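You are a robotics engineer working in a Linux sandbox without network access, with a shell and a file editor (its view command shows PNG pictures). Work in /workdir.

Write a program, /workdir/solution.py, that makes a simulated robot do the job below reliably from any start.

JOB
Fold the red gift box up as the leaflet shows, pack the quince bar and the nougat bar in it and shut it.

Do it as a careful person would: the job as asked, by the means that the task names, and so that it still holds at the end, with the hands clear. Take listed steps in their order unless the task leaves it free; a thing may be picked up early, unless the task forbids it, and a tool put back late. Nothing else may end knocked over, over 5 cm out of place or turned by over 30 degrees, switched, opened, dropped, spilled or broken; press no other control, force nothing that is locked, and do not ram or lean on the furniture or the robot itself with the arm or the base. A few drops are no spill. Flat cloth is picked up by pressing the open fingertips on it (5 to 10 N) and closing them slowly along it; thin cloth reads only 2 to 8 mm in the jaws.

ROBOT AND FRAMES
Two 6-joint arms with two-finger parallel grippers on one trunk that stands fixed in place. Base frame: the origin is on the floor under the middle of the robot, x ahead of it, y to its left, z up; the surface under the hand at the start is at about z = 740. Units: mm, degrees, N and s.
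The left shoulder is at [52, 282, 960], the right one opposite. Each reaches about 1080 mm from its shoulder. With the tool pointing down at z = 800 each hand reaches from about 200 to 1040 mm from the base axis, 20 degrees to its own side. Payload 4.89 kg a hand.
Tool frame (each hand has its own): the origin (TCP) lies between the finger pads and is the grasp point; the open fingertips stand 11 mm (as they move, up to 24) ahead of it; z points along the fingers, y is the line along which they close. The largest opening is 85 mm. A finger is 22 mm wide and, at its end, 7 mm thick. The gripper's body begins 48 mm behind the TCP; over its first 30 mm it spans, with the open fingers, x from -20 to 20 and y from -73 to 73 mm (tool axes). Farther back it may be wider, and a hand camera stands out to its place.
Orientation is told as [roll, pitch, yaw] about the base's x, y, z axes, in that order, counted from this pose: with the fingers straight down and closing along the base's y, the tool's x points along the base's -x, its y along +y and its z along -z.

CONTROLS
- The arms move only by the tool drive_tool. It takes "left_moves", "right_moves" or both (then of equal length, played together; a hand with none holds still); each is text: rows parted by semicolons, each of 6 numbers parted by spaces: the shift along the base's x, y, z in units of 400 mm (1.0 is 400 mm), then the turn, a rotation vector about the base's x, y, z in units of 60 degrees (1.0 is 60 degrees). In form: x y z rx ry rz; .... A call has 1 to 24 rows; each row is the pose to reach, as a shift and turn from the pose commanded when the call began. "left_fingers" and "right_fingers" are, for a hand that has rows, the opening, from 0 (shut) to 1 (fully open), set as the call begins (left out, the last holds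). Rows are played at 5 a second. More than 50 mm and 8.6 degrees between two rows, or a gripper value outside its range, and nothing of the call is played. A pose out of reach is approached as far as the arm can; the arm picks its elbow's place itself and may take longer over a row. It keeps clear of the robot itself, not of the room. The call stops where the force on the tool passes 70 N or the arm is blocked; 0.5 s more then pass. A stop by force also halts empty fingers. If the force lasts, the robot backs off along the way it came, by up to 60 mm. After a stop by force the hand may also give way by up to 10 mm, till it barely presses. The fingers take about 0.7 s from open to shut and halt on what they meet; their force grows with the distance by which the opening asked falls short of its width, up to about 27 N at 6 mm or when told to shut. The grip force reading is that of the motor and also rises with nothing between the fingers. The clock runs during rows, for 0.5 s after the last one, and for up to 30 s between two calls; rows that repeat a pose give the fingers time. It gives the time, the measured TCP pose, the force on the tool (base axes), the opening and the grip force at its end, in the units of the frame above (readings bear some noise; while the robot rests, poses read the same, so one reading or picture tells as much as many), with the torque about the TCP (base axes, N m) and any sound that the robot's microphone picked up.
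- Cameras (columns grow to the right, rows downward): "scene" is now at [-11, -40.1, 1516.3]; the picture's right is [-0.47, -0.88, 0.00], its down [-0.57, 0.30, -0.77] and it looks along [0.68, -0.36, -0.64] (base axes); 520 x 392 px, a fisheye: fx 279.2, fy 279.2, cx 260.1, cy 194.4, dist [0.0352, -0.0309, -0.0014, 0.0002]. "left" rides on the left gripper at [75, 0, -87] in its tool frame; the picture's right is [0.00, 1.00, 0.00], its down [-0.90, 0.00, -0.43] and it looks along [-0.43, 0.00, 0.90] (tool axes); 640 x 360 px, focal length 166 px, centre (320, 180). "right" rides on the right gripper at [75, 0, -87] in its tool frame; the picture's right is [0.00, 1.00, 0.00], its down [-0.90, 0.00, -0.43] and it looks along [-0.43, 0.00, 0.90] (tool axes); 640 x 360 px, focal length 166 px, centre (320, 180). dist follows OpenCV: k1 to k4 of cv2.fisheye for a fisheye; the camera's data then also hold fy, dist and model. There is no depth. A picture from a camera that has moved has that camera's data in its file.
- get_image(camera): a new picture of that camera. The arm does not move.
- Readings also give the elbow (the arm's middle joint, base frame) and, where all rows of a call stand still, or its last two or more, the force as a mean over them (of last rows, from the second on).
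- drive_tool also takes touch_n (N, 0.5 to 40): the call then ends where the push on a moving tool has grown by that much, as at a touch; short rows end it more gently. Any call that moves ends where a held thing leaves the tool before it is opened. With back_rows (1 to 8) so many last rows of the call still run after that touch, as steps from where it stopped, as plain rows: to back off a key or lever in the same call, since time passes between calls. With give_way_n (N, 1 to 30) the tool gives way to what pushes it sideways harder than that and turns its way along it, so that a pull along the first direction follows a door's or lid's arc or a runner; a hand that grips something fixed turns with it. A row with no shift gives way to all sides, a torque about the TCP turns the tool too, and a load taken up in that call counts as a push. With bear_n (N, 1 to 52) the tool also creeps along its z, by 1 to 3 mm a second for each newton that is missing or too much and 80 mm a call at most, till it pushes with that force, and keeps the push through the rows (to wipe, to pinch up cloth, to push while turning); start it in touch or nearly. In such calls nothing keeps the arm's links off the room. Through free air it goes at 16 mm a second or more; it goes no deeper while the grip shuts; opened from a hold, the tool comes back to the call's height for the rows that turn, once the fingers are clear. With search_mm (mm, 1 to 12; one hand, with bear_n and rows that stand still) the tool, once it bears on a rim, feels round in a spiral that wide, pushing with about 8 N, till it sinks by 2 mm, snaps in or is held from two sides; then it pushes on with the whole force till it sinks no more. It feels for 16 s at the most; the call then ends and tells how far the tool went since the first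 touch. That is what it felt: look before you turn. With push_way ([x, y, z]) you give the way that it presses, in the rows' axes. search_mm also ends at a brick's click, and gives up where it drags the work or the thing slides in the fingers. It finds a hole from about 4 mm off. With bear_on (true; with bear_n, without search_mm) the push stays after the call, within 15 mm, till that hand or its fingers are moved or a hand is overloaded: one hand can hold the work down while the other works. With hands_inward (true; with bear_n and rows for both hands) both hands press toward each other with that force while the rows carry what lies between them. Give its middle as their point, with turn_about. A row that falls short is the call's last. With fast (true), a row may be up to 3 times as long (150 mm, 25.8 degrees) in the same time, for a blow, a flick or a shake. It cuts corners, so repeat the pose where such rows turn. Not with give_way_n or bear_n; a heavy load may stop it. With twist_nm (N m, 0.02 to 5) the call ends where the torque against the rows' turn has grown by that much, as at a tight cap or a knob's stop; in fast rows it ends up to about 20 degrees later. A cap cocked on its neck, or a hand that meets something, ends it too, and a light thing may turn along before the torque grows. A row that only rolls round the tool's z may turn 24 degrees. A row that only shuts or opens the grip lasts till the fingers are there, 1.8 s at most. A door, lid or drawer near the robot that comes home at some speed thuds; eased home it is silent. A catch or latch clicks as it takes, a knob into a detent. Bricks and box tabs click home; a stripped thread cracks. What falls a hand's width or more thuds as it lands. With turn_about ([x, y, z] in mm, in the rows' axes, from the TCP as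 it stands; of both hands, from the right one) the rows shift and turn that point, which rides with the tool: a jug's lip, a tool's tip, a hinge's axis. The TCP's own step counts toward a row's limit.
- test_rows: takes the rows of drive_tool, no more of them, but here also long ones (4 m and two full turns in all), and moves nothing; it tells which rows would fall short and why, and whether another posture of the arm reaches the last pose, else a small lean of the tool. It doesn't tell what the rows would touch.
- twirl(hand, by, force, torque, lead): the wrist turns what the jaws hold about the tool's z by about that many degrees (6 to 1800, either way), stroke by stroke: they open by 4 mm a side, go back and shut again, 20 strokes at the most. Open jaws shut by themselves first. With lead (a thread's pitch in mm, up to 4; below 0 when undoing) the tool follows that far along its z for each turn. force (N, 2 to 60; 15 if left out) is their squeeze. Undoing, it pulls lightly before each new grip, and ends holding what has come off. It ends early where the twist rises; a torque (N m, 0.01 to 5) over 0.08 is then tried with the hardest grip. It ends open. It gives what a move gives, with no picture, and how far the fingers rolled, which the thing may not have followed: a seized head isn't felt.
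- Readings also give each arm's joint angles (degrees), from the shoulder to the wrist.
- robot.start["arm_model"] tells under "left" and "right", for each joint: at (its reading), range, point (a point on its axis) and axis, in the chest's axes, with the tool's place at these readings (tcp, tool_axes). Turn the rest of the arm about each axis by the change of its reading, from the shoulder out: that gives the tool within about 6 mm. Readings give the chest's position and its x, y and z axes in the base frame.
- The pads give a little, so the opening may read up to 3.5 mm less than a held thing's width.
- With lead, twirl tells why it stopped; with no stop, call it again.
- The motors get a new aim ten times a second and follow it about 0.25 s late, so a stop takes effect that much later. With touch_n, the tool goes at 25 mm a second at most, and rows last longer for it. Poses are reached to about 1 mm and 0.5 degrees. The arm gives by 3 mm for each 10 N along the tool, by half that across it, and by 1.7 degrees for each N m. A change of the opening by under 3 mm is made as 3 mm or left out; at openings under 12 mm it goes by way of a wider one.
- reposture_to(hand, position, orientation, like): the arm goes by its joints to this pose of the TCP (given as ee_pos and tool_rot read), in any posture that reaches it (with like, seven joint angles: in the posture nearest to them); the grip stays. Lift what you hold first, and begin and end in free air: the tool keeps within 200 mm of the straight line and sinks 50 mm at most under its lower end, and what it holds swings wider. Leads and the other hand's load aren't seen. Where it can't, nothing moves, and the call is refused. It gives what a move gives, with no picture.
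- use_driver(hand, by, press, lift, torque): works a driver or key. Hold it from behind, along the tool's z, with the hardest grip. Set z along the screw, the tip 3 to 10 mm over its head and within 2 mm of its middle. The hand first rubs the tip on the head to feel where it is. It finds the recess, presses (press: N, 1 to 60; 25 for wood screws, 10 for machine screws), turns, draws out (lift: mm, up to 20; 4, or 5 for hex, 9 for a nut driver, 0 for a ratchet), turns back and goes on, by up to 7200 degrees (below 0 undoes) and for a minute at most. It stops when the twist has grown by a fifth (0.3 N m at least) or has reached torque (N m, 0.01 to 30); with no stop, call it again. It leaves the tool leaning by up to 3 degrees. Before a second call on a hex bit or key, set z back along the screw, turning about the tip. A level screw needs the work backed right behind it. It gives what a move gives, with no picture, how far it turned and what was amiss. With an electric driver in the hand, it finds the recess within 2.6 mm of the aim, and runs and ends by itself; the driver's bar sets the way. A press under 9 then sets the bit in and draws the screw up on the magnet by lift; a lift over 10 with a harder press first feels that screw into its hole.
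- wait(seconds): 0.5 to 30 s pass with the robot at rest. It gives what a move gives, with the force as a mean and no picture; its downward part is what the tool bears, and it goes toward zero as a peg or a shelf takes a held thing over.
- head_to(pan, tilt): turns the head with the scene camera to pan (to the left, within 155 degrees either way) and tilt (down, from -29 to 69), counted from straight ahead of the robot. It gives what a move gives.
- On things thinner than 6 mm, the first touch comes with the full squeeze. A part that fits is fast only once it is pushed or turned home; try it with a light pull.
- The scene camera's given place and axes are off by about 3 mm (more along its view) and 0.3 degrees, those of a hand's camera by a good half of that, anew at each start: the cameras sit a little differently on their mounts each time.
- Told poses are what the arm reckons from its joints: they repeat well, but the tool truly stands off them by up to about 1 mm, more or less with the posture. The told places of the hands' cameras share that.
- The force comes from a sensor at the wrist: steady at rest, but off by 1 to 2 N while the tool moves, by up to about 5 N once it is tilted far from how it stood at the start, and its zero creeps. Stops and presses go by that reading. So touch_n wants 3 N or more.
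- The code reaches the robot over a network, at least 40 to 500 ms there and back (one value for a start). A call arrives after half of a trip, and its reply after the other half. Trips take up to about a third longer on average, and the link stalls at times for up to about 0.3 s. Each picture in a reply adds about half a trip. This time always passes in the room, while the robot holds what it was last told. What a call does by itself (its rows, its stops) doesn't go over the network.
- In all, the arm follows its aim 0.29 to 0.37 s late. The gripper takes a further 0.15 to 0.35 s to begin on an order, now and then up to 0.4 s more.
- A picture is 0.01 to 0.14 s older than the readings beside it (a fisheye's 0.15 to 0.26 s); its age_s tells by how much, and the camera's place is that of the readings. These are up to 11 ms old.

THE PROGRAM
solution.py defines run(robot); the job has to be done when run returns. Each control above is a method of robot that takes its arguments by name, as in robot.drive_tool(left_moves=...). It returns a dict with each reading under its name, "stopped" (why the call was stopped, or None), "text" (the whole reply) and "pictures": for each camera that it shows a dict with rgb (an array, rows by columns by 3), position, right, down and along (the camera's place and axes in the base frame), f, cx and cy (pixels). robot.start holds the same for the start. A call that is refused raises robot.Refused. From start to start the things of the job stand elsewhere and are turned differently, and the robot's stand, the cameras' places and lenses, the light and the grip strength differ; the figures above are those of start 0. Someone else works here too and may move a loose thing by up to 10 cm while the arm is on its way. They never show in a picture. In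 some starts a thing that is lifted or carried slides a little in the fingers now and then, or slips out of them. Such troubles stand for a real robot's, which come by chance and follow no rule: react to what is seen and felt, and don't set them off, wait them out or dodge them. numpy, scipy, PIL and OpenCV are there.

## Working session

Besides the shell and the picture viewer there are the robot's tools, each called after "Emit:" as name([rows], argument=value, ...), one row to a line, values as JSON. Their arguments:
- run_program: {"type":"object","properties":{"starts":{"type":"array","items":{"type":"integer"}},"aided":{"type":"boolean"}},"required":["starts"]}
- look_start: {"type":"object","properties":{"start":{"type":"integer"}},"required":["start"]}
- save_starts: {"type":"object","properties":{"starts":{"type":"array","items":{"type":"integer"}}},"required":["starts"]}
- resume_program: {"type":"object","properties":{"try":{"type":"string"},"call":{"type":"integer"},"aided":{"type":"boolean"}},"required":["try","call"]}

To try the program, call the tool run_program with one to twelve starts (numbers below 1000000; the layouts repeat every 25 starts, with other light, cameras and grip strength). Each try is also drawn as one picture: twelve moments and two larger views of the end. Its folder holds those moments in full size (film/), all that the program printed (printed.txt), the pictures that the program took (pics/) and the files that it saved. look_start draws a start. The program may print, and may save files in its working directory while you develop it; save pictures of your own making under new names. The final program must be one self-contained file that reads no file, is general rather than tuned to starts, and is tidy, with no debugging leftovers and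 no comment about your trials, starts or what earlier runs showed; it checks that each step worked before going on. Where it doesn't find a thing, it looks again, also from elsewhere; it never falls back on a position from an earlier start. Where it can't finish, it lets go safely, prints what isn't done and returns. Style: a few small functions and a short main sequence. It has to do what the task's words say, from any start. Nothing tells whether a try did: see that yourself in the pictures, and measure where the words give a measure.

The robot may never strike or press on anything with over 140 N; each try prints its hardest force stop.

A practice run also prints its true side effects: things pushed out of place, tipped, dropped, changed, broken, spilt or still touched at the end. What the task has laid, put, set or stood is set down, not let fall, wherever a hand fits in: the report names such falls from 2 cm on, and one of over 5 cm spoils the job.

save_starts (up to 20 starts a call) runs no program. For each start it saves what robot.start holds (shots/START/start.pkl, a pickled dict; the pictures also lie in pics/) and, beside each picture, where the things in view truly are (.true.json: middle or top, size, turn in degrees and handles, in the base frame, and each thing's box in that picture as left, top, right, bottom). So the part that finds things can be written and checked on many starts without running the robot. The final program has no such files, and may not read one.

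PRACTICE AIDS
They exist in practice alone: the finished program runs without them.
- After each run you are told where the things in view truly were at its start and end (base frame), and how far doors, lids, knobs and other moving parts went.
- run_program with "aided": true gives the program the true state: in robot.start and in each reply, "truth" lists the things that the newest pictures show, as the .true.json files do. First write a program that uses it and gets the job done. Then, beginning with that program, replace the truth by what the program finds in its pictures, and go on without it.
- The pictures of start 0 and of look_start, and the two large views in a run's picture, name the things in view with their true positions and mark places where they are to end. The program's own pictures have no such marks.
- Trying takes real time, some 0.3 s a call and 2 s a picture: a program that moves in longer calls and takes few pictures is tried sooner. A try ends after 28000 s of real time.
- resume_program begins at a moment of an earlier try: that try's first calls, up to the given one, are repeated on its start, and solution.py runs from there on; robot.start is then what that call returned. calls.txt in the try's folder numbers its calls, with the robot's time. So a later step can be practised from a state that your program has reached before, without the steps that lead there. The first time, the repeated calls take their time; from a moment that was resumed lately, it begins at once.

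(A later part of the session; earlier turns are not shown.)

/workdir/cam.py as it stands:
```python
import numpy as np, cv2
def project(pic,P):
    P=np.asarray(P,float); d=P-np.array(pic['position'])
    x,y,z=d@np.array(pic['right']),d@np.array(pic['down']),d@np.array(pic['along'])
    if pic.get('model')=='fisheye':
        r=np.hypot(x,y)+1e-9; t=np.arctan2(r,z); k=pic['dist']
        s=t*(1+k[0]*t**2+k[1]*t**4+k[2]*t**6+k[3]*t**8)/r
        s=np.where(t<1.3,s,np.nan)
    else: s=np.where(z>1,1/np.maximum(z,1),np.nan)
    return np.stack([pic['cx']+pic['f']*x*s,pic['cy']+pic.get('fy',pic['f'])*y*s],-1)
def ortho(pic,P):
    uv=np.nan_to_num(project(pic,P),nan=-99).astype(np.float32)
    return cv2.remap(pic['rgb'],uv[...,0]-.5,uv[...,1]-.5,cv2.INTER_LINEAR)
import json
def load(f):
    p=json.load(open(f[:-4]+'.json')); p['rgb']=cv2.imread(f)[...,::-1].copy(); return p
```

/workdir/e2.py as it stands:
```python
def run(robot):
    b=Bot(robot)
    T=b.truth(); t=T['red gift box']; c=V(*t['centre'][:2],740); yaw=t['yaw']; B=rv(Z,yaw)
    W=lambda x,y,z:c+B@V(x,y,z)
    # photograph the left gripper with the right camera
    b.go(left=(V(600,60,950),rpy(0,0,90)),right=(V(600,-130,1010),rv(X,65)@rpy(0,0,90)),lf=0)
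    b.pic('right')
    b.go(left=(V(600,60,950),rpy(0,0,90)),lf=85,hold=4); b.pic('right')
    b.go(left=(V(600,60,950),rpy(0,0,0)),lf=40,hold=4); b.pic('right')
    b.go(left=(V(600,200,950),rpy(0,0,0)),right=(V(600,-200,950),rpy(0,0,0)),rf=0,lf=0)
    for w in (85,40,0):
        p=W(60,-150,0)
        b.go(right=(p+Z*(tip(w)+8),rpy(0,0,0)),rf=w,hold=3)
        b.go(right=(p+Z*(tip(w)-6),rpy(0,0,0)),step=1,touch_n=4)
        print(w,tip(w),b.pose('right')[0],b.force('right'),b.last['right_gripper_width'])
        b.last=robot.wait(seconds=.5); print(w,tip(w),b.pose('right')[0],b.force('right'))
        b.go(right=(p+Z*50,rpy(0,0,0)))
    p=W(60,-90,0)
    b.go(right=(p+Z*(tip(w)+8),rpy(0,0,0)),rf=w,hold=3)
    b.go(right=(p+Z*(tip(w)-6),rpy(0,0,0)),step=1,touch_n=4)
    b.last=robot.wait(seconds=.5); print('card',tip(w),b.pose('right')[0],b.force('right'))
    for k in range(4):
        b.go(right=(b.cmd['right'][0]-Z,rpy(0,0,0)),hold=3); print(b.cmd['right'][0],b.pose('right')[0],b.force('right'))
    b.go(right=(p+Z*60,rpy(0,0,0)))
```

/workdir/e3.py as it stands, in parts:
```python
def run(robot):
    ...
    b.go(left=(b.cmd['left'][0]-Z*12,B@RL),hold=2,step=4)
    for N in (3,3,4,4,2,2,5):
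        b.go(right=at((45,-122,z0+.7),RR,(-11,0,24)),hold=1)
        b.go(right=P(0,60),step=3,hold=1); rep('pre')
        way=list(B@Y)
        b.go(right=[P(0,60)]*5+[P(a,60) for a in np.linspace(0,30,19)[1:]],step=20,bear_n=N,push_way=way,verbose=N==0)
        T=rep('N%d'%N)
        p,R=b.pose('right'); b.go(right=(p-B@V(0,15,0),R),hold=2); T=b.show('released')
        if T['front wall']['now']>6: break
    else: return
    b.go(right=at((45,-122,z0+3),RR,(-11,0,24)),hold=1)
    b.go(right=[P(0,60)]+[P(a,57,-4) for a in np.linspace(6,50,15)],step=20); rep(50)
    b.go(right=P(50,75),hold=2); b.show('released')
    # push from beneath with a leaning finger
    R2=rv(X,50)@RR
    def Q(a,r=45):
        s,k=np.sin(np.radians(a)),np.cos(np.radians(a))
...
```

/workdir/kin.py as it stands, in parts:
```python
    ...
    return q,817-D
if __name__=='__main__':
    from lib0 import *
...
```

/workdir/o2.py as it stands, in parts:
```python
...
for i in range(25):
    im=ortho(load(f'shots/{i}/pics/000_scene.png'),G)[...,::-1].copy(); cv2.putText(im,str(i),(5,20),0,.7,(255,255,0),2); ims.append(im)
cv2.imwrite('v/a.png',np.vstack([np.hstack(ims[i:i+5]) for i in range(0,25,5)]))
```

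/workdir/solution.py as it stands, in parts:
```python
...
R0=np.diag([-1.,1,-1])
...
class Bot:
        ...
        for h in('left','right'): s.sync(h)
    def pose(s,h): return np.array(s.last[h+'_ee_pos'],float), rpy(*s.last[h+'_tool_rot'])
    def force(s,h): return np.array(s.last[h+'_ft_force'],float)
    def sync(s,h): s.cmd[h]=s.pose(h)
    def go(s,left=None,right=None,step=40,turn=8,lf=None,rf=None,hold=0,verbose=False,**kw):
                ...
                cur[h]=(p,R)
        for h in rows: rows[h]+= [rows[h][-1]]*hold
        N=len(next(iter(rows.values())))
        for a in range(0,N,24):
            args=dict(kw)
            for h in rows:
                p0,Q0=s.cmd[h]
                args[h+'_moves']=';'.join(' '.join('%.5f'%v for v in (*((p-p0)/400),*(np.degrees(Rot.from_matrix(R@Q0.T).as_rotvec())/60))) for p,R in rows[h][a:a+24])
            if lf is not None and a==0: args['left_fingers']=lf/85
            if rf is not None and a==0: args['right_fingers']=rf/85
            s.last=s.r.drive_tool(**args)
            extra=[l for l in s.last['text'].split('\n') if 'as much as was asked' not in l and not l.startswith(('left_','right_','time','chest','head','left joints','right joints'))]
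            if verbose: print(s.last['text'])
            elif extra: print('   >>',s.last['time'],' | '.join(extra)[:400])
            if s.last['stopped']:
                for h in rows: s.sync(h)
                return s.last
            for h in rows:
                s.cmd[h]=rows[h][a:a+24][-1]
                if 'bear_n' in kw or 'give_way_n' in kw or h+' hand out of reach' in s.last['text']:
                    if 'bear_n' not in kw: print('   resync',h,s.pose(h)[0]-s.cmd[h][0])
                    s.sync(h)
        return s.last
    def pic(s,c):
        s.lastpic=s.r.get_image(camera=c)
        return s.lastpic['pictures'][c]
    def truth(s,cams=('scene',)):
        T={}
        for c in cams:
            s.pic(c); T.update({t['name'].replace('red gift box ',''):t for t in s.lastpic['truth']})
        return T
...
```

View /workdir/v/a.png

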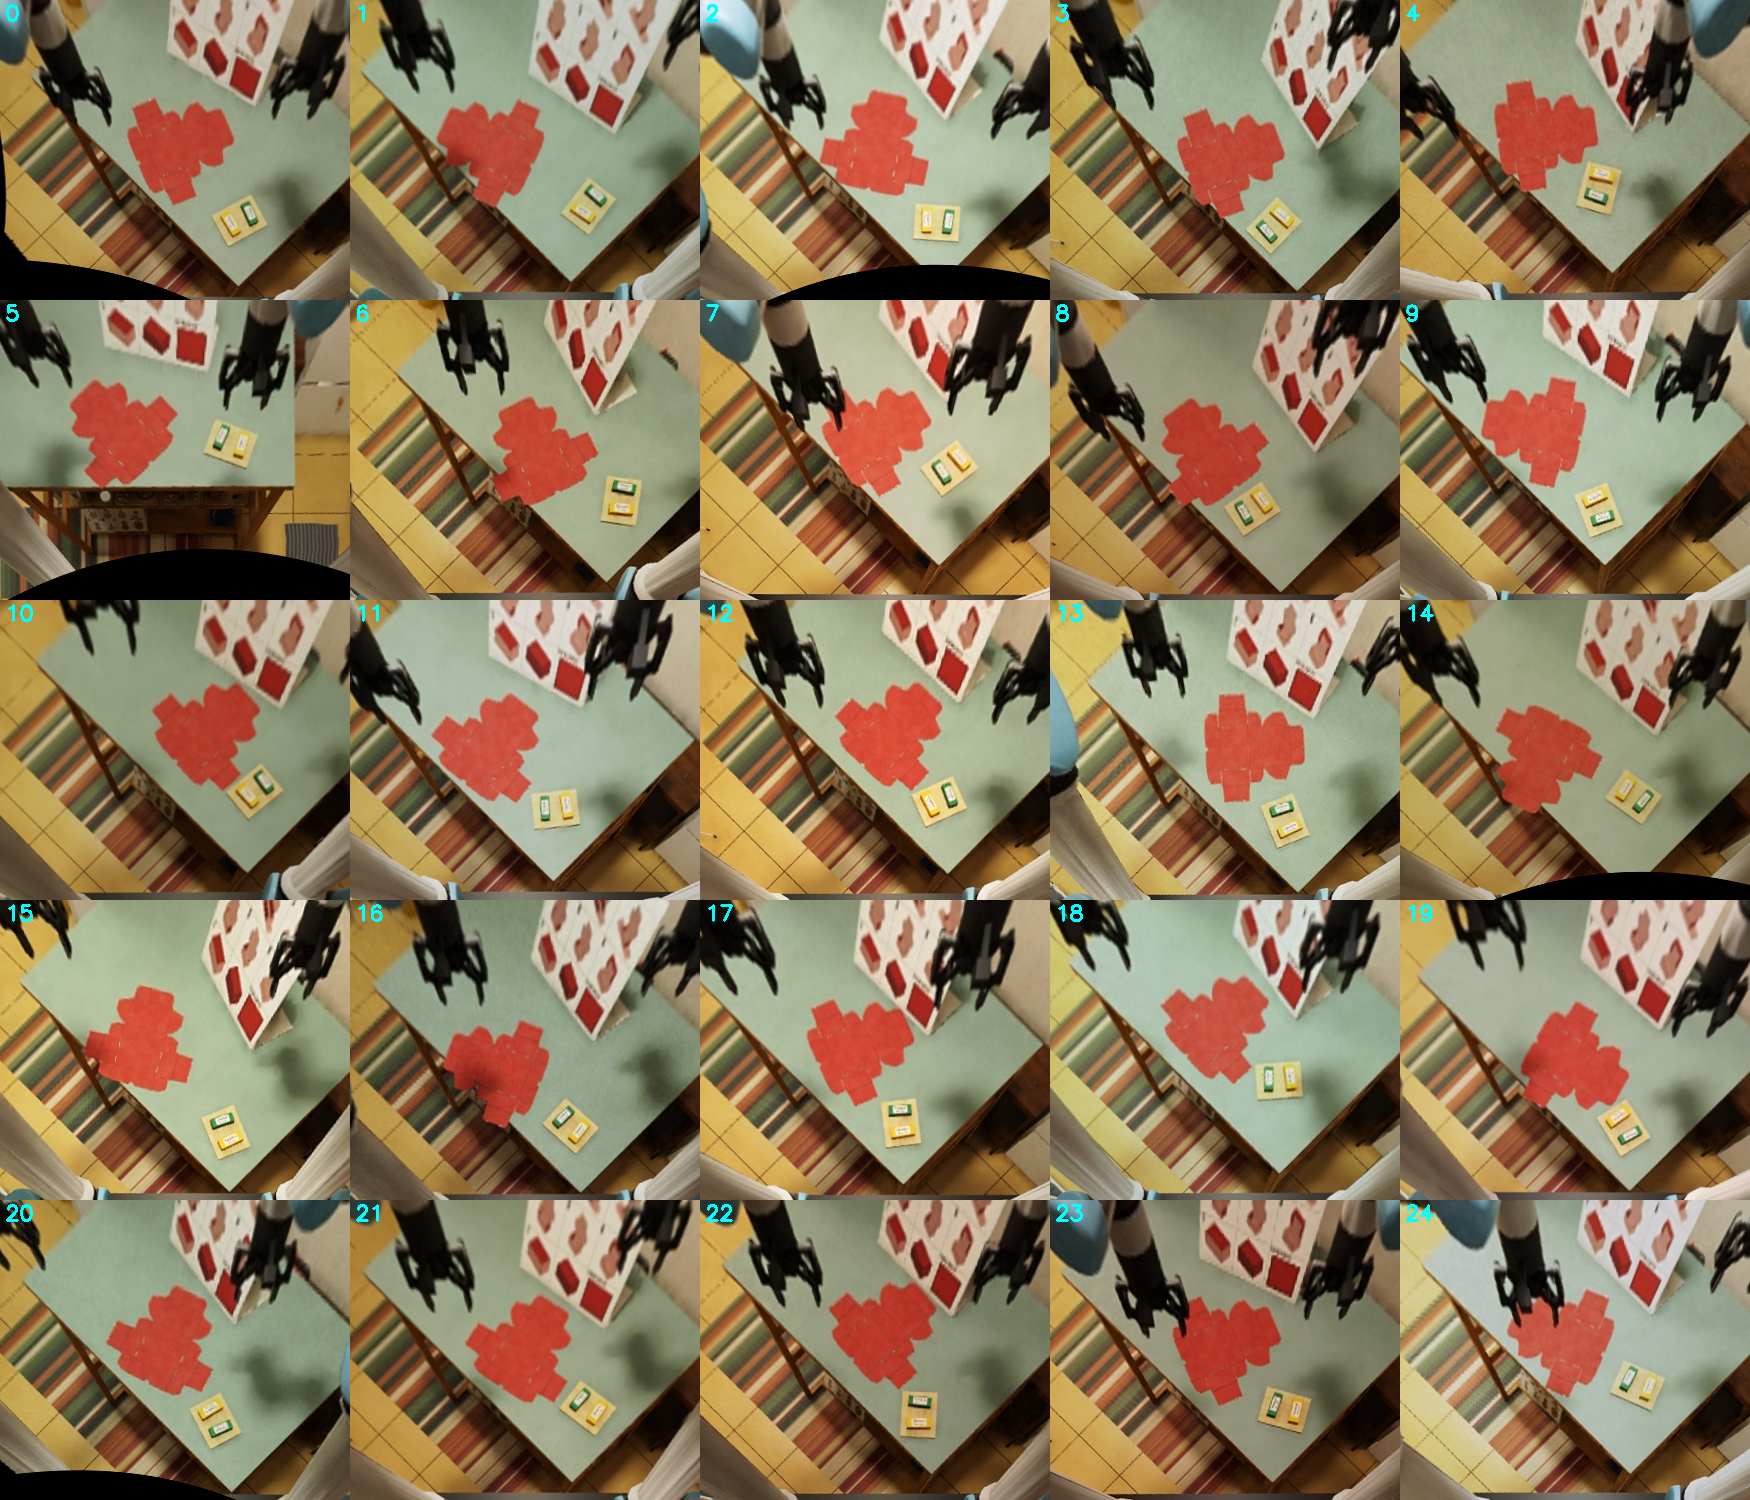

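```bash
cd /workdir
cat > lib1.py <<'E'
import numpy as np, cv2, pickle
from scipy.spatial.transform import Rotation as Rot
np.set_printoptions(precision=1,suppress=True,linewidth=200)
X,Y,Z=np.eye(3)
HANDS={1:'right',-1:'left'}
def V(*a): return np.array(a,float)
def unit(v): return np.asarray(v,float)/np.linalg.norm(v)
def rv(axis,deg): return Rot.from_rotvec(unit(axis)*np.radians(deg)).as_matrix()
def rpy(r,p,y): return Rot.from_euler('xyz',[r,p,y],degrees=True).as_matrix()@np.diag([-1.,1,-1])
def sin(a): return np.sin(np.radians(a))
def cos(a): return np.cos(np.radians(a))
def tip(w): return 11+np.sqrt(57.15**2-(w/2-4.9)**2)-43.04-0.9*(1-w/85)
def lean(ax,ay,cam):
    z=-unit((ax,ay,1)); x=unit(cam-z*(cam@z))
    return np.array([x,np.cross(z,x),z]).T
LIM=np.array([[-170,170],[-95,112],[2,164],[-66,273],[-170,170],[-175,175.]])
def ik(s,p,R):
    m=np.array([1,s,1.]); tz=R[...,:,2]*m; tx=R[...,:,0]*m
    w=p*m-242*tz-V(60,-420,960)
    q1=np.arctan2(w[...,1],w[...,0])-np.arcsin(np.clip(134/np.hypot(w[...,0],w[...,1]),-1,1))
    n=np.stack([-np.sin(q1),np.cos(q1),0*q1],-1); e=np.cross(n,Z)
    u=np.cross(tz,n); u=u/np.linalg.norm(u,axis=-1,keepdims=True)
    dot=lambda a,b:(a*b).sum(-1)
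    w1=w-100*u-134*n
    a,h=dot(w1,e),w1[...,2]; D=np.hypot(a,h)
    q3=np.arccos(np.clip((D*D-425**2-392**2)/(2*425*392),-1,1))
    q2=np.arctan2(a,h)-np.arctan2(392*np.sin(q3),425+392*np.cos(q3))
    q4=q2+q3+np.pi/2-np.arctan2(dot(u,e),u[...,2])
    q6=np.arctan2(-dot(tx,np.cross(tz,u)),-dot(tx,u))
    return np.degrees(np.stack([q1,q2,q3,q4,np.arccos(dot(tz,n)),q6],-1)),817-D
def between(s,a,b,t):
    w=Rot.from_matrix(b[1]@a[1].T).as_rotvec()
    def at(t): return a[0]+np.outer(t,b[0]-a[0]),Rot.from_rotvec(np.outer(t,w)).as_matrix()@a[1]
    q6=ik(s,*at(np.linspace(0,1,9)))[0][:,5]
    extra=q6[-1]-np.unwrap(q6,period=360)[-1]
    p,R=at(t)
    return p,R@Rot.from_rotvec(np.outer(t,Z)*np.radians(extra*s)).as_matrix()
class Bot:
    def __init__(s,robot):
        s.r=robot; s.last=robot.start; s.cmd={h:s.pose(h) for h in HANDS}
    def pose(s,h): return np.array(s.last[HANDS[h]+'_ee_pos'],float), rpy(*s.last[HANDS[h]+'_tool_rot'])
    def force(s,h): return np.array(s.last[HANDS[h]+'_ft_force'],float)
    def width(s,h): return s.last[HANDS[h]+'_gripper_width']
    def go(s,paths,grip={},step=45,turn=8,hold=0,**kw):
        paths={h:(p if isinstance(p,list) else [p]) for h,p in paths.items()}
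        for h in grip: paths.setdefault(h,[s.cmd[h]])
        n=max([len(p) for p in paths.values()])
        paths={h:[s.cmd[h]]+p+p[-1:]*(n-len(p)) for h,p in paths.items()}
        rows={h:[] for h in paths}
        for i in range(n):
            k=1
            for h,p in paths.items():
                R=Rot.from_matrix(between(h,p[i],p[i+1],np.linspace(0,1,9))[1])
                k=max(k,np.linalg.norm(p[i+1][0]-p[i][0])/step,8*np.degrees((R[1:]*R[:-1].inv()).magnitude().max())/turn)
            k=int(np.ceil(k-1e-6))
            for h,p in paths.items(): rows[h]+=zip(*between(h,p[i],p[i+1],np.arange(1,k+1)/k))
        for h in rows:
            rows[h]+=rows[h][-1:]*hold
            q,m=ik(h,*map(np.array,zip(*rows[h])))
            if m.min()<3 or (q<LIM[:,0]).any() or (q>LIM[:,1]).any(): print('   !! ik',h,m.min(),q.min(0),q.max(0))
        for a in range(0,len(rows[h]),20):
            args=dict(kw)
            for h in rows:
                p0,Q0=s.cmd[h]
                args[HANDS[h]+'_moves']=';'.join(' '.join('%.5f'%v for v in (*((p-p0)/400),*(np.degrees(Rot.from_matrix(R@Q0.T).as_rotvec())/60))) for p,R in rows[h][a:a+20])
            if a==0: args.update({HANDS[h]+'_fingers':w/85 for h,w in grip.items()})
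            s.last=s.r.drive_tool(**args)
            extra=[l for l in s.last['text'].split('\n') if 'as much as was asked' not in l and not l.startswith(('left_','right_','time','chest','head','left joints','right joints'))]
            if extra: print('   >>',s.last['time'],' | '.join(extra)[:300])
            lost=s.last['stopped'] or 'out of reach' in s.last['text']
            for h in rows: s.cmd[h]=s.pose(h) if lost else rows[h][a:a+20][-1]
            if lost: return False
        return True
    def wait(s,t): s.last=s.r.wait(seconds=t)
    def pic(s,c):
        s.lastpic=s.r.get_image(camera=c)
        return s.lastpic['pictures'][c]
    def show(s,tag='',cams=('scene',)):
        T={}
        for c in cams:
            s.pic(c); T.update({t['name'].replace('red gift box ',''):t for t in s.lastpic['truth']})
        b=T.get('red gift box',{})
        print(tag,'t%d'%s.last['time'],b.get('centre'),b.get('yaw'),b.get('tilt'),' '.join('%s=%.0f'%(''.join(w[0] for w in n.split()),t['now']) for n,t in sorted(T.items()) if abs(t.get('now',0))>.5),'F',s.force(-1),s.force(1))
        return T
    def box(s,tag='',cams=('scene',)):
        T=s.show(tag,cams); t=T['red gift box']; yaw=t['yaw']
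        ax=[v['axis'] for n,v in T.items() if n in('front wall',)]
        return Box(*t['centre'][:2],yaw)
class Box:
    def __init__(s,x,y,yaw): s.c=V(x,y,740); s.yaw=yaw; s.B=rv(Z,yaw)
    def at(s,pt,R,off=(0,0,24)): return s.c+s.B@(V(*pt)-R@V(*off)),s.B@R
def up(pose,d): return pose[0]+Z*d,pose[1]
E
cat > steps.py <<'E'
def cage(b,box,goal):
    def seat(bx,s,z,out=0): return bx.at((s*(120.5+out),122+out*.3,z),lean(0,0,s*X))
    b.go({s:seat(box,s,60,15) for s in HANDS},{1:0,-1:0})
    b.go({s:seat(box,s,6,15) for s in HANDS})
    b.go({s:seat(box,s,-1.5,15) for s in HANDS},step=4,hold=1); print(b.force(-1),b.force(1))
    b.go({s:seat(box,s,-1.5) for s in HANDS},step=8)
    way=[Box(*(box.c+(goal.c-box.c)*t)[:2],box.yaw+(goal.yaw-box.yaw)*t) for t in np.linspace(0,1,9)[1:]]
    b.go({s:[seat(w,s,-1.5) for w in way] for s in HANDS},step=20); print(b.force(-1),b.force(1))
    b.go({s:[seat(goal,s,-1.5,5),seat(goal,s,80,10)] for s in HANDS})
def hold_strip(b,box,s,y):
    R=lean(s*.7,0,s*X); off=(11,0,24)
    b.go({s:[box.at((s*138,y,50),R,off),box.at((s*138,y,8),R,off)]})
    b.go({s:box.at((s*138,y,-8),R,off)},step=5)
def back_wall(b,box):
    Rs=lean(0,0,-Y); R=lean(1.03,.6,-X*.87-Y*.5); off=(11,0,24)
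    def P(a,r=192,x=58): return box.at((x,56+r*cos(a),r*sin(a)),R,off)
    b.go({-1:box.at((-40,-104,60),Rs),1:box.at((115,270,80),R,off)})
    b.go({-1:[box.at((-40,-104,5),Rs)],1:box.at((115,270,24),R,off)})
    b.go({-1:box.at((-40,-102,-14),Rs)},step=5,hold=1); b.show('seesaw')
    b.go({1:box.at((58,248,24),R,off)},step=20)
    b.go({-1:[box.at((-40,-104,5),Rs)]},step=6); b.go({-1:box.at((-60,-104,60),Rs)})
    hold_strip(b,box,-1,-20); b.show('held')
    for a0,a1 in((10,50),(60,100),(110,146)):
        b.go({1:[P(a) for a in np.linspace(a0,a1,5)]},hold=1); b.show(a1)
    b.wait(15); b.show('after hold',('scene','left','right'))
    b.go({1:[P(a) for a in np.arange(135,64,-10)]+[P(65,192,130)]}); b.show('released')
def front_wall(b,box):
    R=rv(X,50)@lean(0,0,-Y); off=(-11,0,24)
    def Q(a,r=50): return box.at((50,-56-r*cos(a)-sin(a),1+r*sin(a)-cos(a)),R,off)
    Rh=lean(.7,0,X)
    b.go({-1:up(b.cmd[-1],70),1:box.at((200,120,170),Rh)})
    b.go({-1:box.at((0,-150,70),R,off),1:box.at((170,20,90),Rh)})
    hold_strip(b,box,1,20)
    b.go({-1:[box.at((50,-135,30),R,off),box.at((50,-135,-12),R,off)]})
    b.go({-1:Q(-12)},step=15)
    b.go({-1:[Q(a) for a in np.arange(0,141,14)]},hold=1); b.wait(15); b.show('front')
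    b.go({-1:[Q(a) for a in np.arange(125,49,-15)]+[box.at((30,-130,90),R,off)]}); b.show('released',('scene','left','right'))
E
cat > m1.py <<'E'
def run(robot):
    b=Bot(robot)
    box=b.box('start')
    cage(b,box,Box(650,159,-135))
    box=b.box('caged')
    back_wall(b,box)
    front_wall(b,box)
E
cat lib1.py steps.py m1.py > solution.py
cat > mock.py <<'E'
# kinematic dry run: python3 mock.py  (checks rows + ik only)
import sys,pickle,numpy as np
import solution as S
from solution import *
class Fake:
    Refused=Exception
    def __init__(s,start,boxes):
        s.start=dict(start); s.st=dict(start); s.boxes=boxes; s.t=0; s.n=0
        s.p={h:(np.array(start[h+'_ee_pos'],float),rpy(*start[h+'_tool_rot'])) for h in('left','right')}
    def rep(s):
        for h,(p,R) in s.p.items():
            s.st[h+'_ee_pos']=p; s.st[h+'_tool_rot']=Rot.from_matrix(R@np.diag([-1.,1,-1])).as_euler('xyz',degrees=True)
        s.st.update(time=s.t,text='',stopped=None); s.st['text']='time'; return dict(s.st)
    def drive_tool(s,**a):
        for h in s.p:
            if h+'_moves' not in a: continue
            rows=np.array([[float(v) for v in r.split()] for r in a[h+'_moves'].split(';')]); p0,R0=s.p[h]; pp,RR=p0,R0
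            for r in rows:
                p,R=p0+r[:3]*400,Rot.from_rotvec(np.radians(r[3:]*60)).as_matrix()@R0
                assert np.linalg.norm(p-pp)<=50 and np.degrees(Rot.from_matrix(R@RR.T).magnitude())<=8.6
                pp,RR=p,R
            s.p[h]=(p,R)
        s.t+=len(rows)*.2+.8; s.n+=1
        return s.rep()
    def wait(s,seconds): s.t+=seconds; return s.rep()
    def get_image(s,camera):
        x,y,yaw=s.boxes[0]
        if len(s.boxes)>1: s.boxes.pop(0)
        r=s.rep(); r['pictures']={camera:None}; r['truth']=[dict(name='red gift box',centre=[x,y,741],yaw=yaw)]; return r
if __name__=='__main__':
    Bot.show=(lambda f:lambda s,*a,**k:(s.pic('scene'),{'red gift box':s.lastpic['truth'][0]})[1])(0)
    f=Fake(pickle.load(open('shots/2/start.pkl','rb')),eval(sys.argv[1]))
    S.run(f); print('calls',f.n,'time',f.t)
E
python3 mock.py "[(707,56,-102),(650,159,-135)]"
```

```text
[0. 0. 0.] [0. 0. 0.]
[0. 0. 0.] [0. 0. 0.]
calls 26 time 87.60000000000002
```

```bash
cd /workdir && python3 - <<'E'
from solution import *
for s in(1,-1):
  a=(V(600,0,900),lean(0,0,V(.5,1,0))); b=(V(600,0,900),lean(0,0,V(.5,-1,0)))
  if s==1: a=(a[0],lean(0,0,V(0,1,0))); b=(b[0],lean(0,0,V(1,-.5,0)))
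  else: a=(a[0],lean(0,0,V(0,-1,0))); b=(b[0],lean(0,0,V(1,.5,0)))
  print(ik(s,*between(s,a,b,np.linspace(0,1,9)))[0][:,5])
E
```

```text
[ 116.6   86.1   55.7   25.3   -5.1  -35.6  -66.   -96.4 -126.9]
[ 116.6   86.1   55.7   25.3   -5.1  -35.6  -66.   -96.4 -126.9]
```

Emit:
run_program(starts=[2,27], aided=true)

```text
start 2: the program ran to its end; ended at 96 s after 43 calls; force stops 0; side effects: gift box right side is still touched; picture: runs/020_start2/film.png
truly, at the start (base frame, mm): red gift box middle [707.0, 56.0, 741.0], turned -102.0 degrees; quince bar middle [464.0, -151.0, 757.0], turned 179.0 degrees; red gift box inside top [711.0, 55.0, 742.0], turned -102.0 degrees; nougat bar middle [458.0, -235.0, 756.0], turned 172.0 degrees; red gift box left front ear middle [649.0, 184.0, 741.0], turned to -0.0 degrees (shut 90.0, open 0.0); red gift box left wall top middle [740.0, 206.0, 741.0], turned to 0.0 degrees (shut 90.0, open 0.0); red gift box left inner wall middle [747.0, 237.0, 741.0], turned to 0.0 degrees (shut 90.0, open 0.0); red gift box left outer wall middle [734.0, 174.0, 741.0], turned to -0.0 degrees (shut 90.0, open 0.0); red gift box front wall middle [624.0, 74.0, 741.0], turned to 0.0 degrees (shut 90.0, open 0.0); sweets board middle [461.0, -193.0, 744.0], turned 176.0 degrees; red gift box left back ear middle [814.0, 148.0, 741.0], turned to 0.0 degrees (shut 90.0, open 0.0); red gift box right front ear middle [601.0, -36.0, 741.0], turned to -0.0 degrees (shut 90.0, open 0.0); red gift box right inner wall middle [668.0, -125.0, 741.0], turned to 0.0 degrees (shut 90.0, open 0.0); red gift box back wall middle [792.0, 37.0, 741.0], turned to -0.0 degrees (shut 90.0, open 0.0); red gift box right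 wall top middle [674.0, -94.0, 741.0], turned to 0.0 degrees (shut 90.0, open 0.0); red gift box right outer wall middle [681.0, -62.0, 741.0], turned to -0.0 degrees (shut 90.0, open 0.0)
truly, at the end (base frame, mm): red gift box middle [655.0, 147.0, 741.0], turned -132.0 degrees; quince bar middle [464.0, -151.0, 757.0], turned 179.0 degrees; red gift box inside top [658.0, 145.0, 742.0], turned -132.0 degrees; nougat bar middle [458.0, -235.0, 756.0], turned 172.0 degrees; red gift box right wall top middle [552.0, 34.0, 741.0], turned to 0.7 degrees (shut 90.0, open 0.0); red gift box right outer wall middle [574.0, 58.0, 741.0], turned to -0.0 degrees (shut 90.0, open 0.0); red gift box right inner wall middle [531.0, 10.0, 741.0], turned to 0.2 degrees (shut 90.0, open 0.0); red gift box right back ear middle [642.0, 7.0, 742.0], turned to 1.4 degrees (shut 90.0, open 0.0); red gift box right front ear middle [536.0, 102.0, 769.0], turned to -0.7 degrees (shut 90.0, open 0.0); red gift box front wall middle [613.0, 186.0, 771.0], turned to 86.7 degrees (shut 90.0, open 0.0); red gift box right lid wing middle [711.0, -45.0, 754.0], turned to -0.1 degrees (shut 90.0, open 0.0); red gift box back wall middle [719.0, 89.0, 741.0], turned to 0.0 degrees (shut 90.0, open 0.0); red gift box left front ear middle [688.0, 270.0, 769.0], turned to -0.7 degrees (shut 90.0, open 0.0); red gift box lid middle [781.0, 33.0, 754.0], turned to 13.3 degrees (shut 90.0, open 0.0); red gift box left outer wall middle [737.0, 237.0, 741.0], turned to -0.0 degrees (shut 90.0, open 0.0); sweets board middle [461.0, -193.0, 744.0], turned 176.0 degrees
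truly, parts that move: red gift box left front ear turns from 90 (shut) to 0 (open) degrees: -0 at the start, -9.2 to -0 on the way, -0.7 at the end; red gift box left wall top turns from 90 (shut) to 0 (open) degrees: 0 at the start, 0 to 0.8 on the way, 0.8 at the end; red gift box left inner wall turns from 90 (shut) to 0 (open) degrees: 0 at the start, 0 to 0 on the way, 0 at the end; red gift box left outer wall turns from 90 (shut) to 0 (open) degrees: -0 at the start, -0 to 8.5 on the way, -0 at the end; red gift box front wall turns from 90 (shut) to 0 (open) degrees: 0 at the start, -4.4 to 145.3 on the way, 86.7 at the end; red gift box left back ear turns from 90 (shut) to 0 (open) degrees: 0 at the start, 0 to 7.6 on the way, 0.9 at the end; red gift box right front ear turns from 90 (shut) to 0 (open) degrees: -0 at the start, -9.2 to 0.1 on the way, -0.7 at the end; red gift box right inner wall turns from 90 (shut) to 0 (open) degrees: 0 at the start, 0 to 0.2 on the way, 0.2 at the end
start t0 [707.0, 56.0, 741.0] -102.0 0  F [0. 0. 0.] [0. 0. 0.]
[0.3 0.2 2.7] [-1.4 -0.7  4.1]
[ 2.4 -0.8  6.2] [ 2.8 -2.8  8. ]
caged t12 [655.0, 146.0, 741.0] -131.0 0  F [-0.3  0.  -0.2] [ 0.  -0.2 -0.8]
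seesaw t20 [651.0, 149.0, 761.0] -132.0 20 bw=-1 fw=-4 F [ 0.1 -0.1  1.3] [ 0.3 -1.9  1.3]
held t30 [653.0, 148.0, 746.0] -131.0 3 bw=6 fw=-2 lbe=3 low=3 l=4 F [-6.   0.1 22.7] [ 0.7 -2.   1.1]
50 t33 [654.0, 149.0, 755.0] -131.0 9 bw=14 fw=-2 lbe=8 low=8 lwt=1 l=43 tf=1 F [-5.9 -0.1 22.7] [ 0.9 -2.5  1.2]
100 t36 [653.0, 148.0, 741.0] -131.0 0 fw=-1 lbe=1 lwt=1 F [-5.7  0.3 22.8] [ 0.6 -2.2  1.2]
146 t38 [653.0, 148.0, 741.0] -131.0 0 fw=-1 lbe=1 lwt=1 F [-5.6 -0.2 22.7] [ 0.3 -2.2  1.4]
after hold t54 [653.0, 148.0, 741.0] -131.0 0 fw=-1 lbe=1 lwt=1 F [-5.3  0.4 22.6] [ 0.4 -1.9  1.8]
released t58 [653.0, 148.0, 741.0] -131.0 0 fw=-1 lbe=1 lwt=1 l=13 tf=1 F [-5.2  1.3 22.1] [ 1.  -1.5  1.4]
front t92 [655.0, 147.0, 741.0] -132.0 0 fw=145 lbe=1 lfe=-9 lwt=1 l=13 rfe=-9 F [-3.   6.   3.7] [-1.7 -2.5 20.9]
released t95 [655.0, 147.0, 741.0] -132.0 0 fw=87 lbe=1 lfe=-1 lwt=1 l=13 rbe=1 rfe=-1 rwt=1 F [-0.7  0.7 -0.7] [-1.5 -3.4 20.7]

start 27: the program ran to its end; ended at 99 s after 43 calls; force stops 0; side effects: gift box right side is still touched; picture: runs/020_start27/film.png
truly, at the start (base frame, mm): red gift box middle [707.0, 56.0, 741.0], turned -102.0 degrees; quince bar middle [463.0, -151.0, 757.0], turned 179.0 degrees; red gift box inside top [711.0, 55.0, 742.0], turned -102.0 degrees; nougat bar middle [458.0, -235.0, 756.0], turned 172.0 degrees; red gift box left front ear middle [649.0, 184.0, 741.0], turned to -0.0 degrees (shut 90.0, open 0.0); sweets board middle [461.0, -193.0, 744.0], turned 176.0 degrees; red gift box left outer wall middle [734.0, 174.0, 741.0], turned to -0.0 degrees (shut 90.0, open 0.0); red gift box left wall top middle [741.0, 205.0, 741.0], turned to 0.0 degrees (shut 90.0, open 0.0); red gift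 box left inner wall middle [747.0, 236.0, 741.0], turned to 0.0 degrees (shut 90.0, open 0.0); red gift box front wall middle [624.0, 74.0, 741.0], turned to 0.0 degrees (shut 90.0, open 0.0); red gift box left back ear middle [814.0, 148.0, 741.0], turned to 0.0 degrees (shut 90.0, open 0.0); red gift box back wall middle [792.0, 37.0, 741.0], turned to -0.0 degrees (shut 90.0, open 0.0); red gift box right inner wall middle [668.0, -125.0, 741.0], turned to 0.0 degrees (shut 90.0, open 0.0); red gift box right front ear middle [601.0, -37.0, 741.0], turned to -0.0 degrees (shut 90.0, open 0.0); red gift box right wall top middle [674.0, -94.0, 741.0], turned to 0.0 degrees (shut 90.0, open 0.0); red gift box right outer wall middle [681.0, -62.0, 741.0], turned to -0.0 degrees (shut 90.0, open 0.0)
truly, at the end (base frame, mm): red gift box middle [654.0, 156.0, 741.0], turned -128.0 degrees; quince bar middle [463.0, -151.0, 757.0], turned 179.0 degrees; red gift box inside top [657.0, 154.0, 742.0], turned -128.0 degrees; nougat bar middle [458.0, -235.0, 756.0], turned 172.0 degrees; red gift box right wall top middle [559.0, 36.0, 741.0], turned to 1.8 degrees (shut 90.0, open 0.0); red gift box right outer wall middle [579.0, 61.0, 741.0], turned to -0.1 degrees (shut 90.0, open 0.0); red gift box right inner wall middle [540.0, 11.0, 742.0], turned to 0.0 degrees (shut 90.0, open 0.0); red gift box right back ear middle [650.0, 15.0, 742.0], turned to 1.3 degrees (shut 90.0, open 0.0); red gift box right front ear middle [539.0, 103.0, 769.0], turned to -0.7 degrees (shut 90.0, open 0.0); red gift box front wall middle [609.0, 192.0, 771.0], turned to 87.0 degrees (shut 90.0, open 0.0); red gift box right lid wing middle [725.0, -33.0, 742.0], turned to 1.3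 degrees (shut 90.0, open 0.0); red gift box back wall middle [722.0, 103.0, 741.0], turned to 0.0 degrees (shut 90.0, open 0.0); red gift box left front ear middle [679.0, 281.0, 769.0], turned to -0.7 degrees (shut 90.0, open 0.0); red gift box lid middle [788.0, 51.0, 741.0], turned to 0.1 degrees (shut 90.0, open 0.0); red gift box left outer wall middle [729.0, 251.0, 741.0], turned to -0.0 degrees (shut 90.0, open 0.0); sweets board middle [461.0, -193.0, 744.0], turned 176.0 degrees
truly, parts that move: red gift box left front ear turns from 90 (shut) to 0 (open) degrees: -0 at the start, -10.3 to -0 on the way, -0.7 at the end; red gift box left outer wall turns from 90 (shut) to 0 (open) degrees: -0 at the start, -0 to 0.2 on the way, -0 at the end; red gift box left wall top turns from 90 (shut) to 0 (open) degrees: 0 at the start, 0 to 0.4 on the way, 0.4 at the end; red gift box left inner wall turns from 90 (shut) to 0 (open) degrees: 0 at the start, 0 to 0 on the way, 0 at the end; red gift box front wall turns from 90 (shut) to 0 (open) degrees: 0 at the start, -4.4 to 145.8 on the way, 87 at the end; red gift box left back ear turns from 90 (shut) to 0 (open) degrees: 0 at the start, 0 to 0 on the way, 0 at the end; red gift box back wall turns from 90 (shut) to 0 (open) degrees: -0 at the start, -1.1 to -0 on the way, 0 at the end; red gift box right inner wall turns from 90 (shut) to 0 (open) degrees: 0 at the start, -0.1 to 0 on the way, 0 at the end
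start t0 [707.0, 56.0, 741.0] -102.0 0  F [0. 0. 0.] [0. 0. 0.]
[-0.8 -0.2  2.5] [-0.6  0.1  1.5]
[ 2.7 -0.1  5.3] [ 2.8 -0.1  7. ]
caged t13 [654.0, 147.0, 741.0] -132.0 0  F [ 0.  -0.3 -0.2] [-0.4  0.5 -0.5]
seesaw t21 [651.0, 150.0, 760.0] -132.0 19 bw=-1 fw=-4 F [-0.2 -0.3  1.8] [0.7 1.9 0.1]
held t31 [651.0, 157.0, 741.0] -127.0 0 fw=-1 F [-5.9 -2.1 23.2] [ 0.4  1.3 -0.3]
50 t35 [651.0, 157.0, 741.0] -127.0 0 fw=-1 F [-5.9 -2.  23. ] [0.3 1.7 0. ]
100 t37 [651.0, 157.0, 741.0] -127.0 0 fw=-1 F [-5.6 -2.1 23.1] [0.1 0.7 0.1]
146 t40 [651.0, 157.0, 741.0] -127.0 0 fw=-1 F [-5.4 -2.4 23. ] [ 1.   0.7 -0.3]
after hold t56 [651.0, 157.0, 741.0] -127.0 0 fw=-1 F [-4.9 -2.  22.8] [1.  0.7 0.1]
released t60 [651.0, 157.0, 741.0] -127.0 0 fw=-1 F [-6.4 -0.8 23.4] [0.8 1.2 0.5]
front t94 [654.0, 156.0, 741.0] -128.0 0 fw=146 lfe=-10 rfe=-10 rlw=1 F [-0.7  2.8  5. ] [-1.1  0.  19.8]
released t97 [654.0, 156.0, 741.0] -128.0 0 fw=87 lfe=-1 rbe=1 rfe=-1 rlw=1 rwt=2 F [ 1.7 -0.5  0.3] [-0.5 -0.9 20.5]
```

```bash
cd /workdir
ls runs/020_start2/film; python3 - <<'E'
import cv2,glob,numpy as np
fs=sorted(glob.glob('runs/020_start2/film/*.png'))
print(cv2.imread(fs[0]).shape)
ims=[cv2.imread(f) for f in fs[1:5]]
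H,W=ims[0].shape[:2]
ims=[cv2.resize(i[int(H*.4):int(H*.95),int(W*.3):int(W*.8)],None,fx=2.2,fy=2.2,interpolation=cv2.INTER_CUBIC) for i in ims]
cv2.imwrite('v/a.png',np.vstack([np.hstack(ims[:2]),np.hstack(ims[2:])]))
E
```

```text
00_0s.png
01_6s.png
02_13s.png
03_19s.png
04_29s.png
05_34s.png
06_39s.png
07_55s.png
08_68s.png
09_73s.png
10_93s.png
11_96s.png
(400, 640, 3)
```

View /workdir/v/a.png

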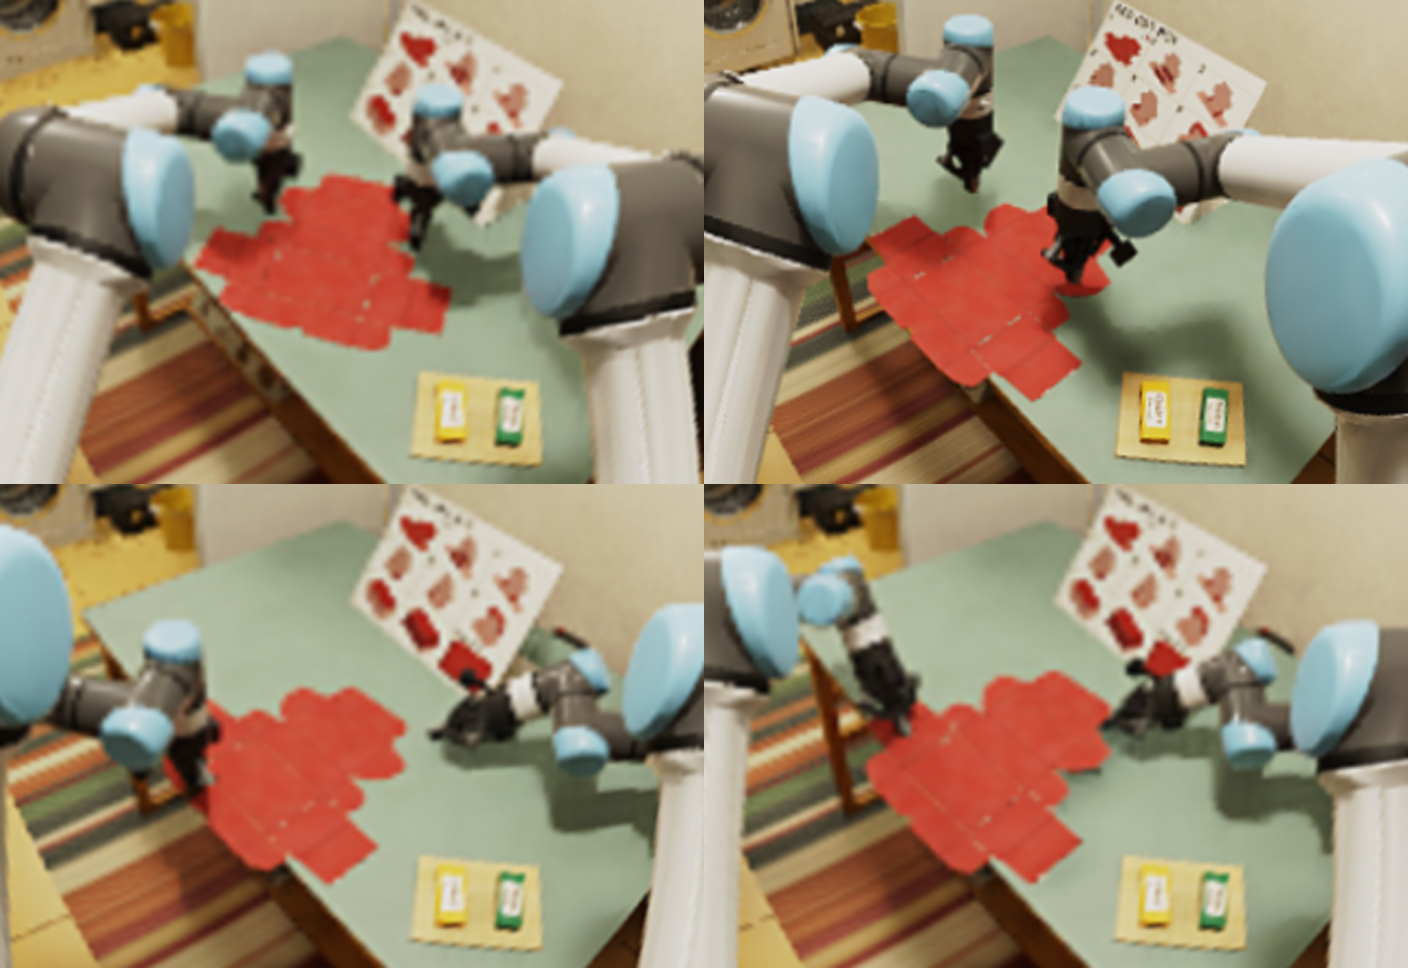

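```bash
cd /workdir && cat > o3.py <<'E'
from cam import *; import sys
def unproject(pic,uv,z):
    x=(uv[:,0]-pic['cx'])/pic['f']; y=(uv[:,1]-pic['cy'])/pic.get('fy',pic['f'])
    if pic.get('model')=='fisheye':
        x,y=cv2.fisheye.undistortPoints(np.stack([x,y],-1)[None],np.eye(3),np.array(pic['dist']))[0].T
    d=np.outer(x,pic['right'])+np.outer(y,pic['down'])+pic['along']
    t=(z-pic['position'][2])/d[:,2]
    return (pic['position']+d*t[:,None])[t>0]
def edge(pic):
    im=cv2.GaussianBlur(pic['rgb'],(0,0),.8).astype(float); r,g,b=im.transpose(2,0,1)
    m=((g>r*1.0)&(b>.7*g)&(g>50)).astype(np.uint8)
    m=cv2.morphologyEx(m,cv2.MORPH_OPEN,np.ones((3,3)))
    n,l,st,_=cv2.connectedComponentsWithStats(m); k=1+st[1:,4].argmax()
    c=max(cv2.findContours((l==k).astype(np.uint8),cv2.RETR_EXTERNAL,cv2.CHAIN_APPROX_NONE)[0],key=len)[:,0]+.5
    P=unproject(pic,c,740)[:,:2]; P=P[np.hypot(*(P-[600,200]).T)<400]
    best=(0,)
    for a in np.arange(-70,20,.5):
        n=np.array([np.cos(np.radians(a)),np.sin(np.radians(a))]); d=P@n
        h,e=np.histogram(d,np.arange(100,700,2)); h=np.convolve(h,[1,1,1],'same')
        if h.max()>best[0]: best=(h.max(),a,e[h.argmax()]+1,n)
    Q=P[abs(P@best[3]-best[2])<5]; vx,vy,x,y=cv2.fitLine(Q.astype(np.float32),cv2.DIST_HUBER,0,.01,.01)[:,0]
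    n=np.array([vy,-vx]); n*=np.sign(n@best[3])
    return len(Q),round(float(np.degrees(np.arctan2(n[1],n[0]))),1),round(float(n@([650,150]-np.array([x,y]))),1)
if __name__=='__main__':
  for f in ['runs/020_start2/pics/000_scene.png','runs/020_start27/pics/000_scene.png','runs/020_start2/pics/000_left.png','runs/020_start27/pics/000_left.png']: print(edge(load(f)))
  print([edge(load(f'shots/{i}/pics/000_scene.png'))[1:] for i in range(25)])
E
python3 o3.py
```

```text
(105, -45.3, 47.7)
(113, -45.1, 43.2)
(131, -47.0, 41.0)
(136, -46.0, 42.9)Traceback (most recent call last):
  File "/workdir/o3.py", line 26, in <module>
    print([edge(load(f'shots/{i}/pics/000_scene.png'))[1:] for i in range(25)])
           ~~~~^^^^^^^^^^^^^^^^^^^^^^^^^^^^^^^^^^^^^^^
  File "/workdir/o3.py", line 21, in edge
    Q=P[abs(P@best[3]-best[2])<5]; vx,vy,x,y=cv2.fitLine(Q.astype(np.float32),cv2.DIST_HUBER,0,.01,.01)[:,0]
              ~~~~^^^
IndexError: tuple index out of range
```

```bash
cd /workdir && python3 - <<'E'
import cv2,numpy as np,glob
fs=['runs/020_start2/pics/000_left.png']+sorted(glob.glob('runs/020_start2/pics/0[1-9]*_left.png'))+sorted(glob.glob('runs/020_start2/pics/0[1-9]*_right.png'))[-1:]
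print(fs); ims=[cv2.imread(f) for f in fs]
cv2.imwrite('v/a.png',np.vstack([np.hstack(ims[:2]),np.hstack(ims[2:4])]))
E
```

```text
['runs/020_start2/pics/000_left.png', 'runs/020_start2/pics/032_left.png', 'runs/020_start2/pics/050_left.png', 'runs/020_start2/pics/051_right.png']
```

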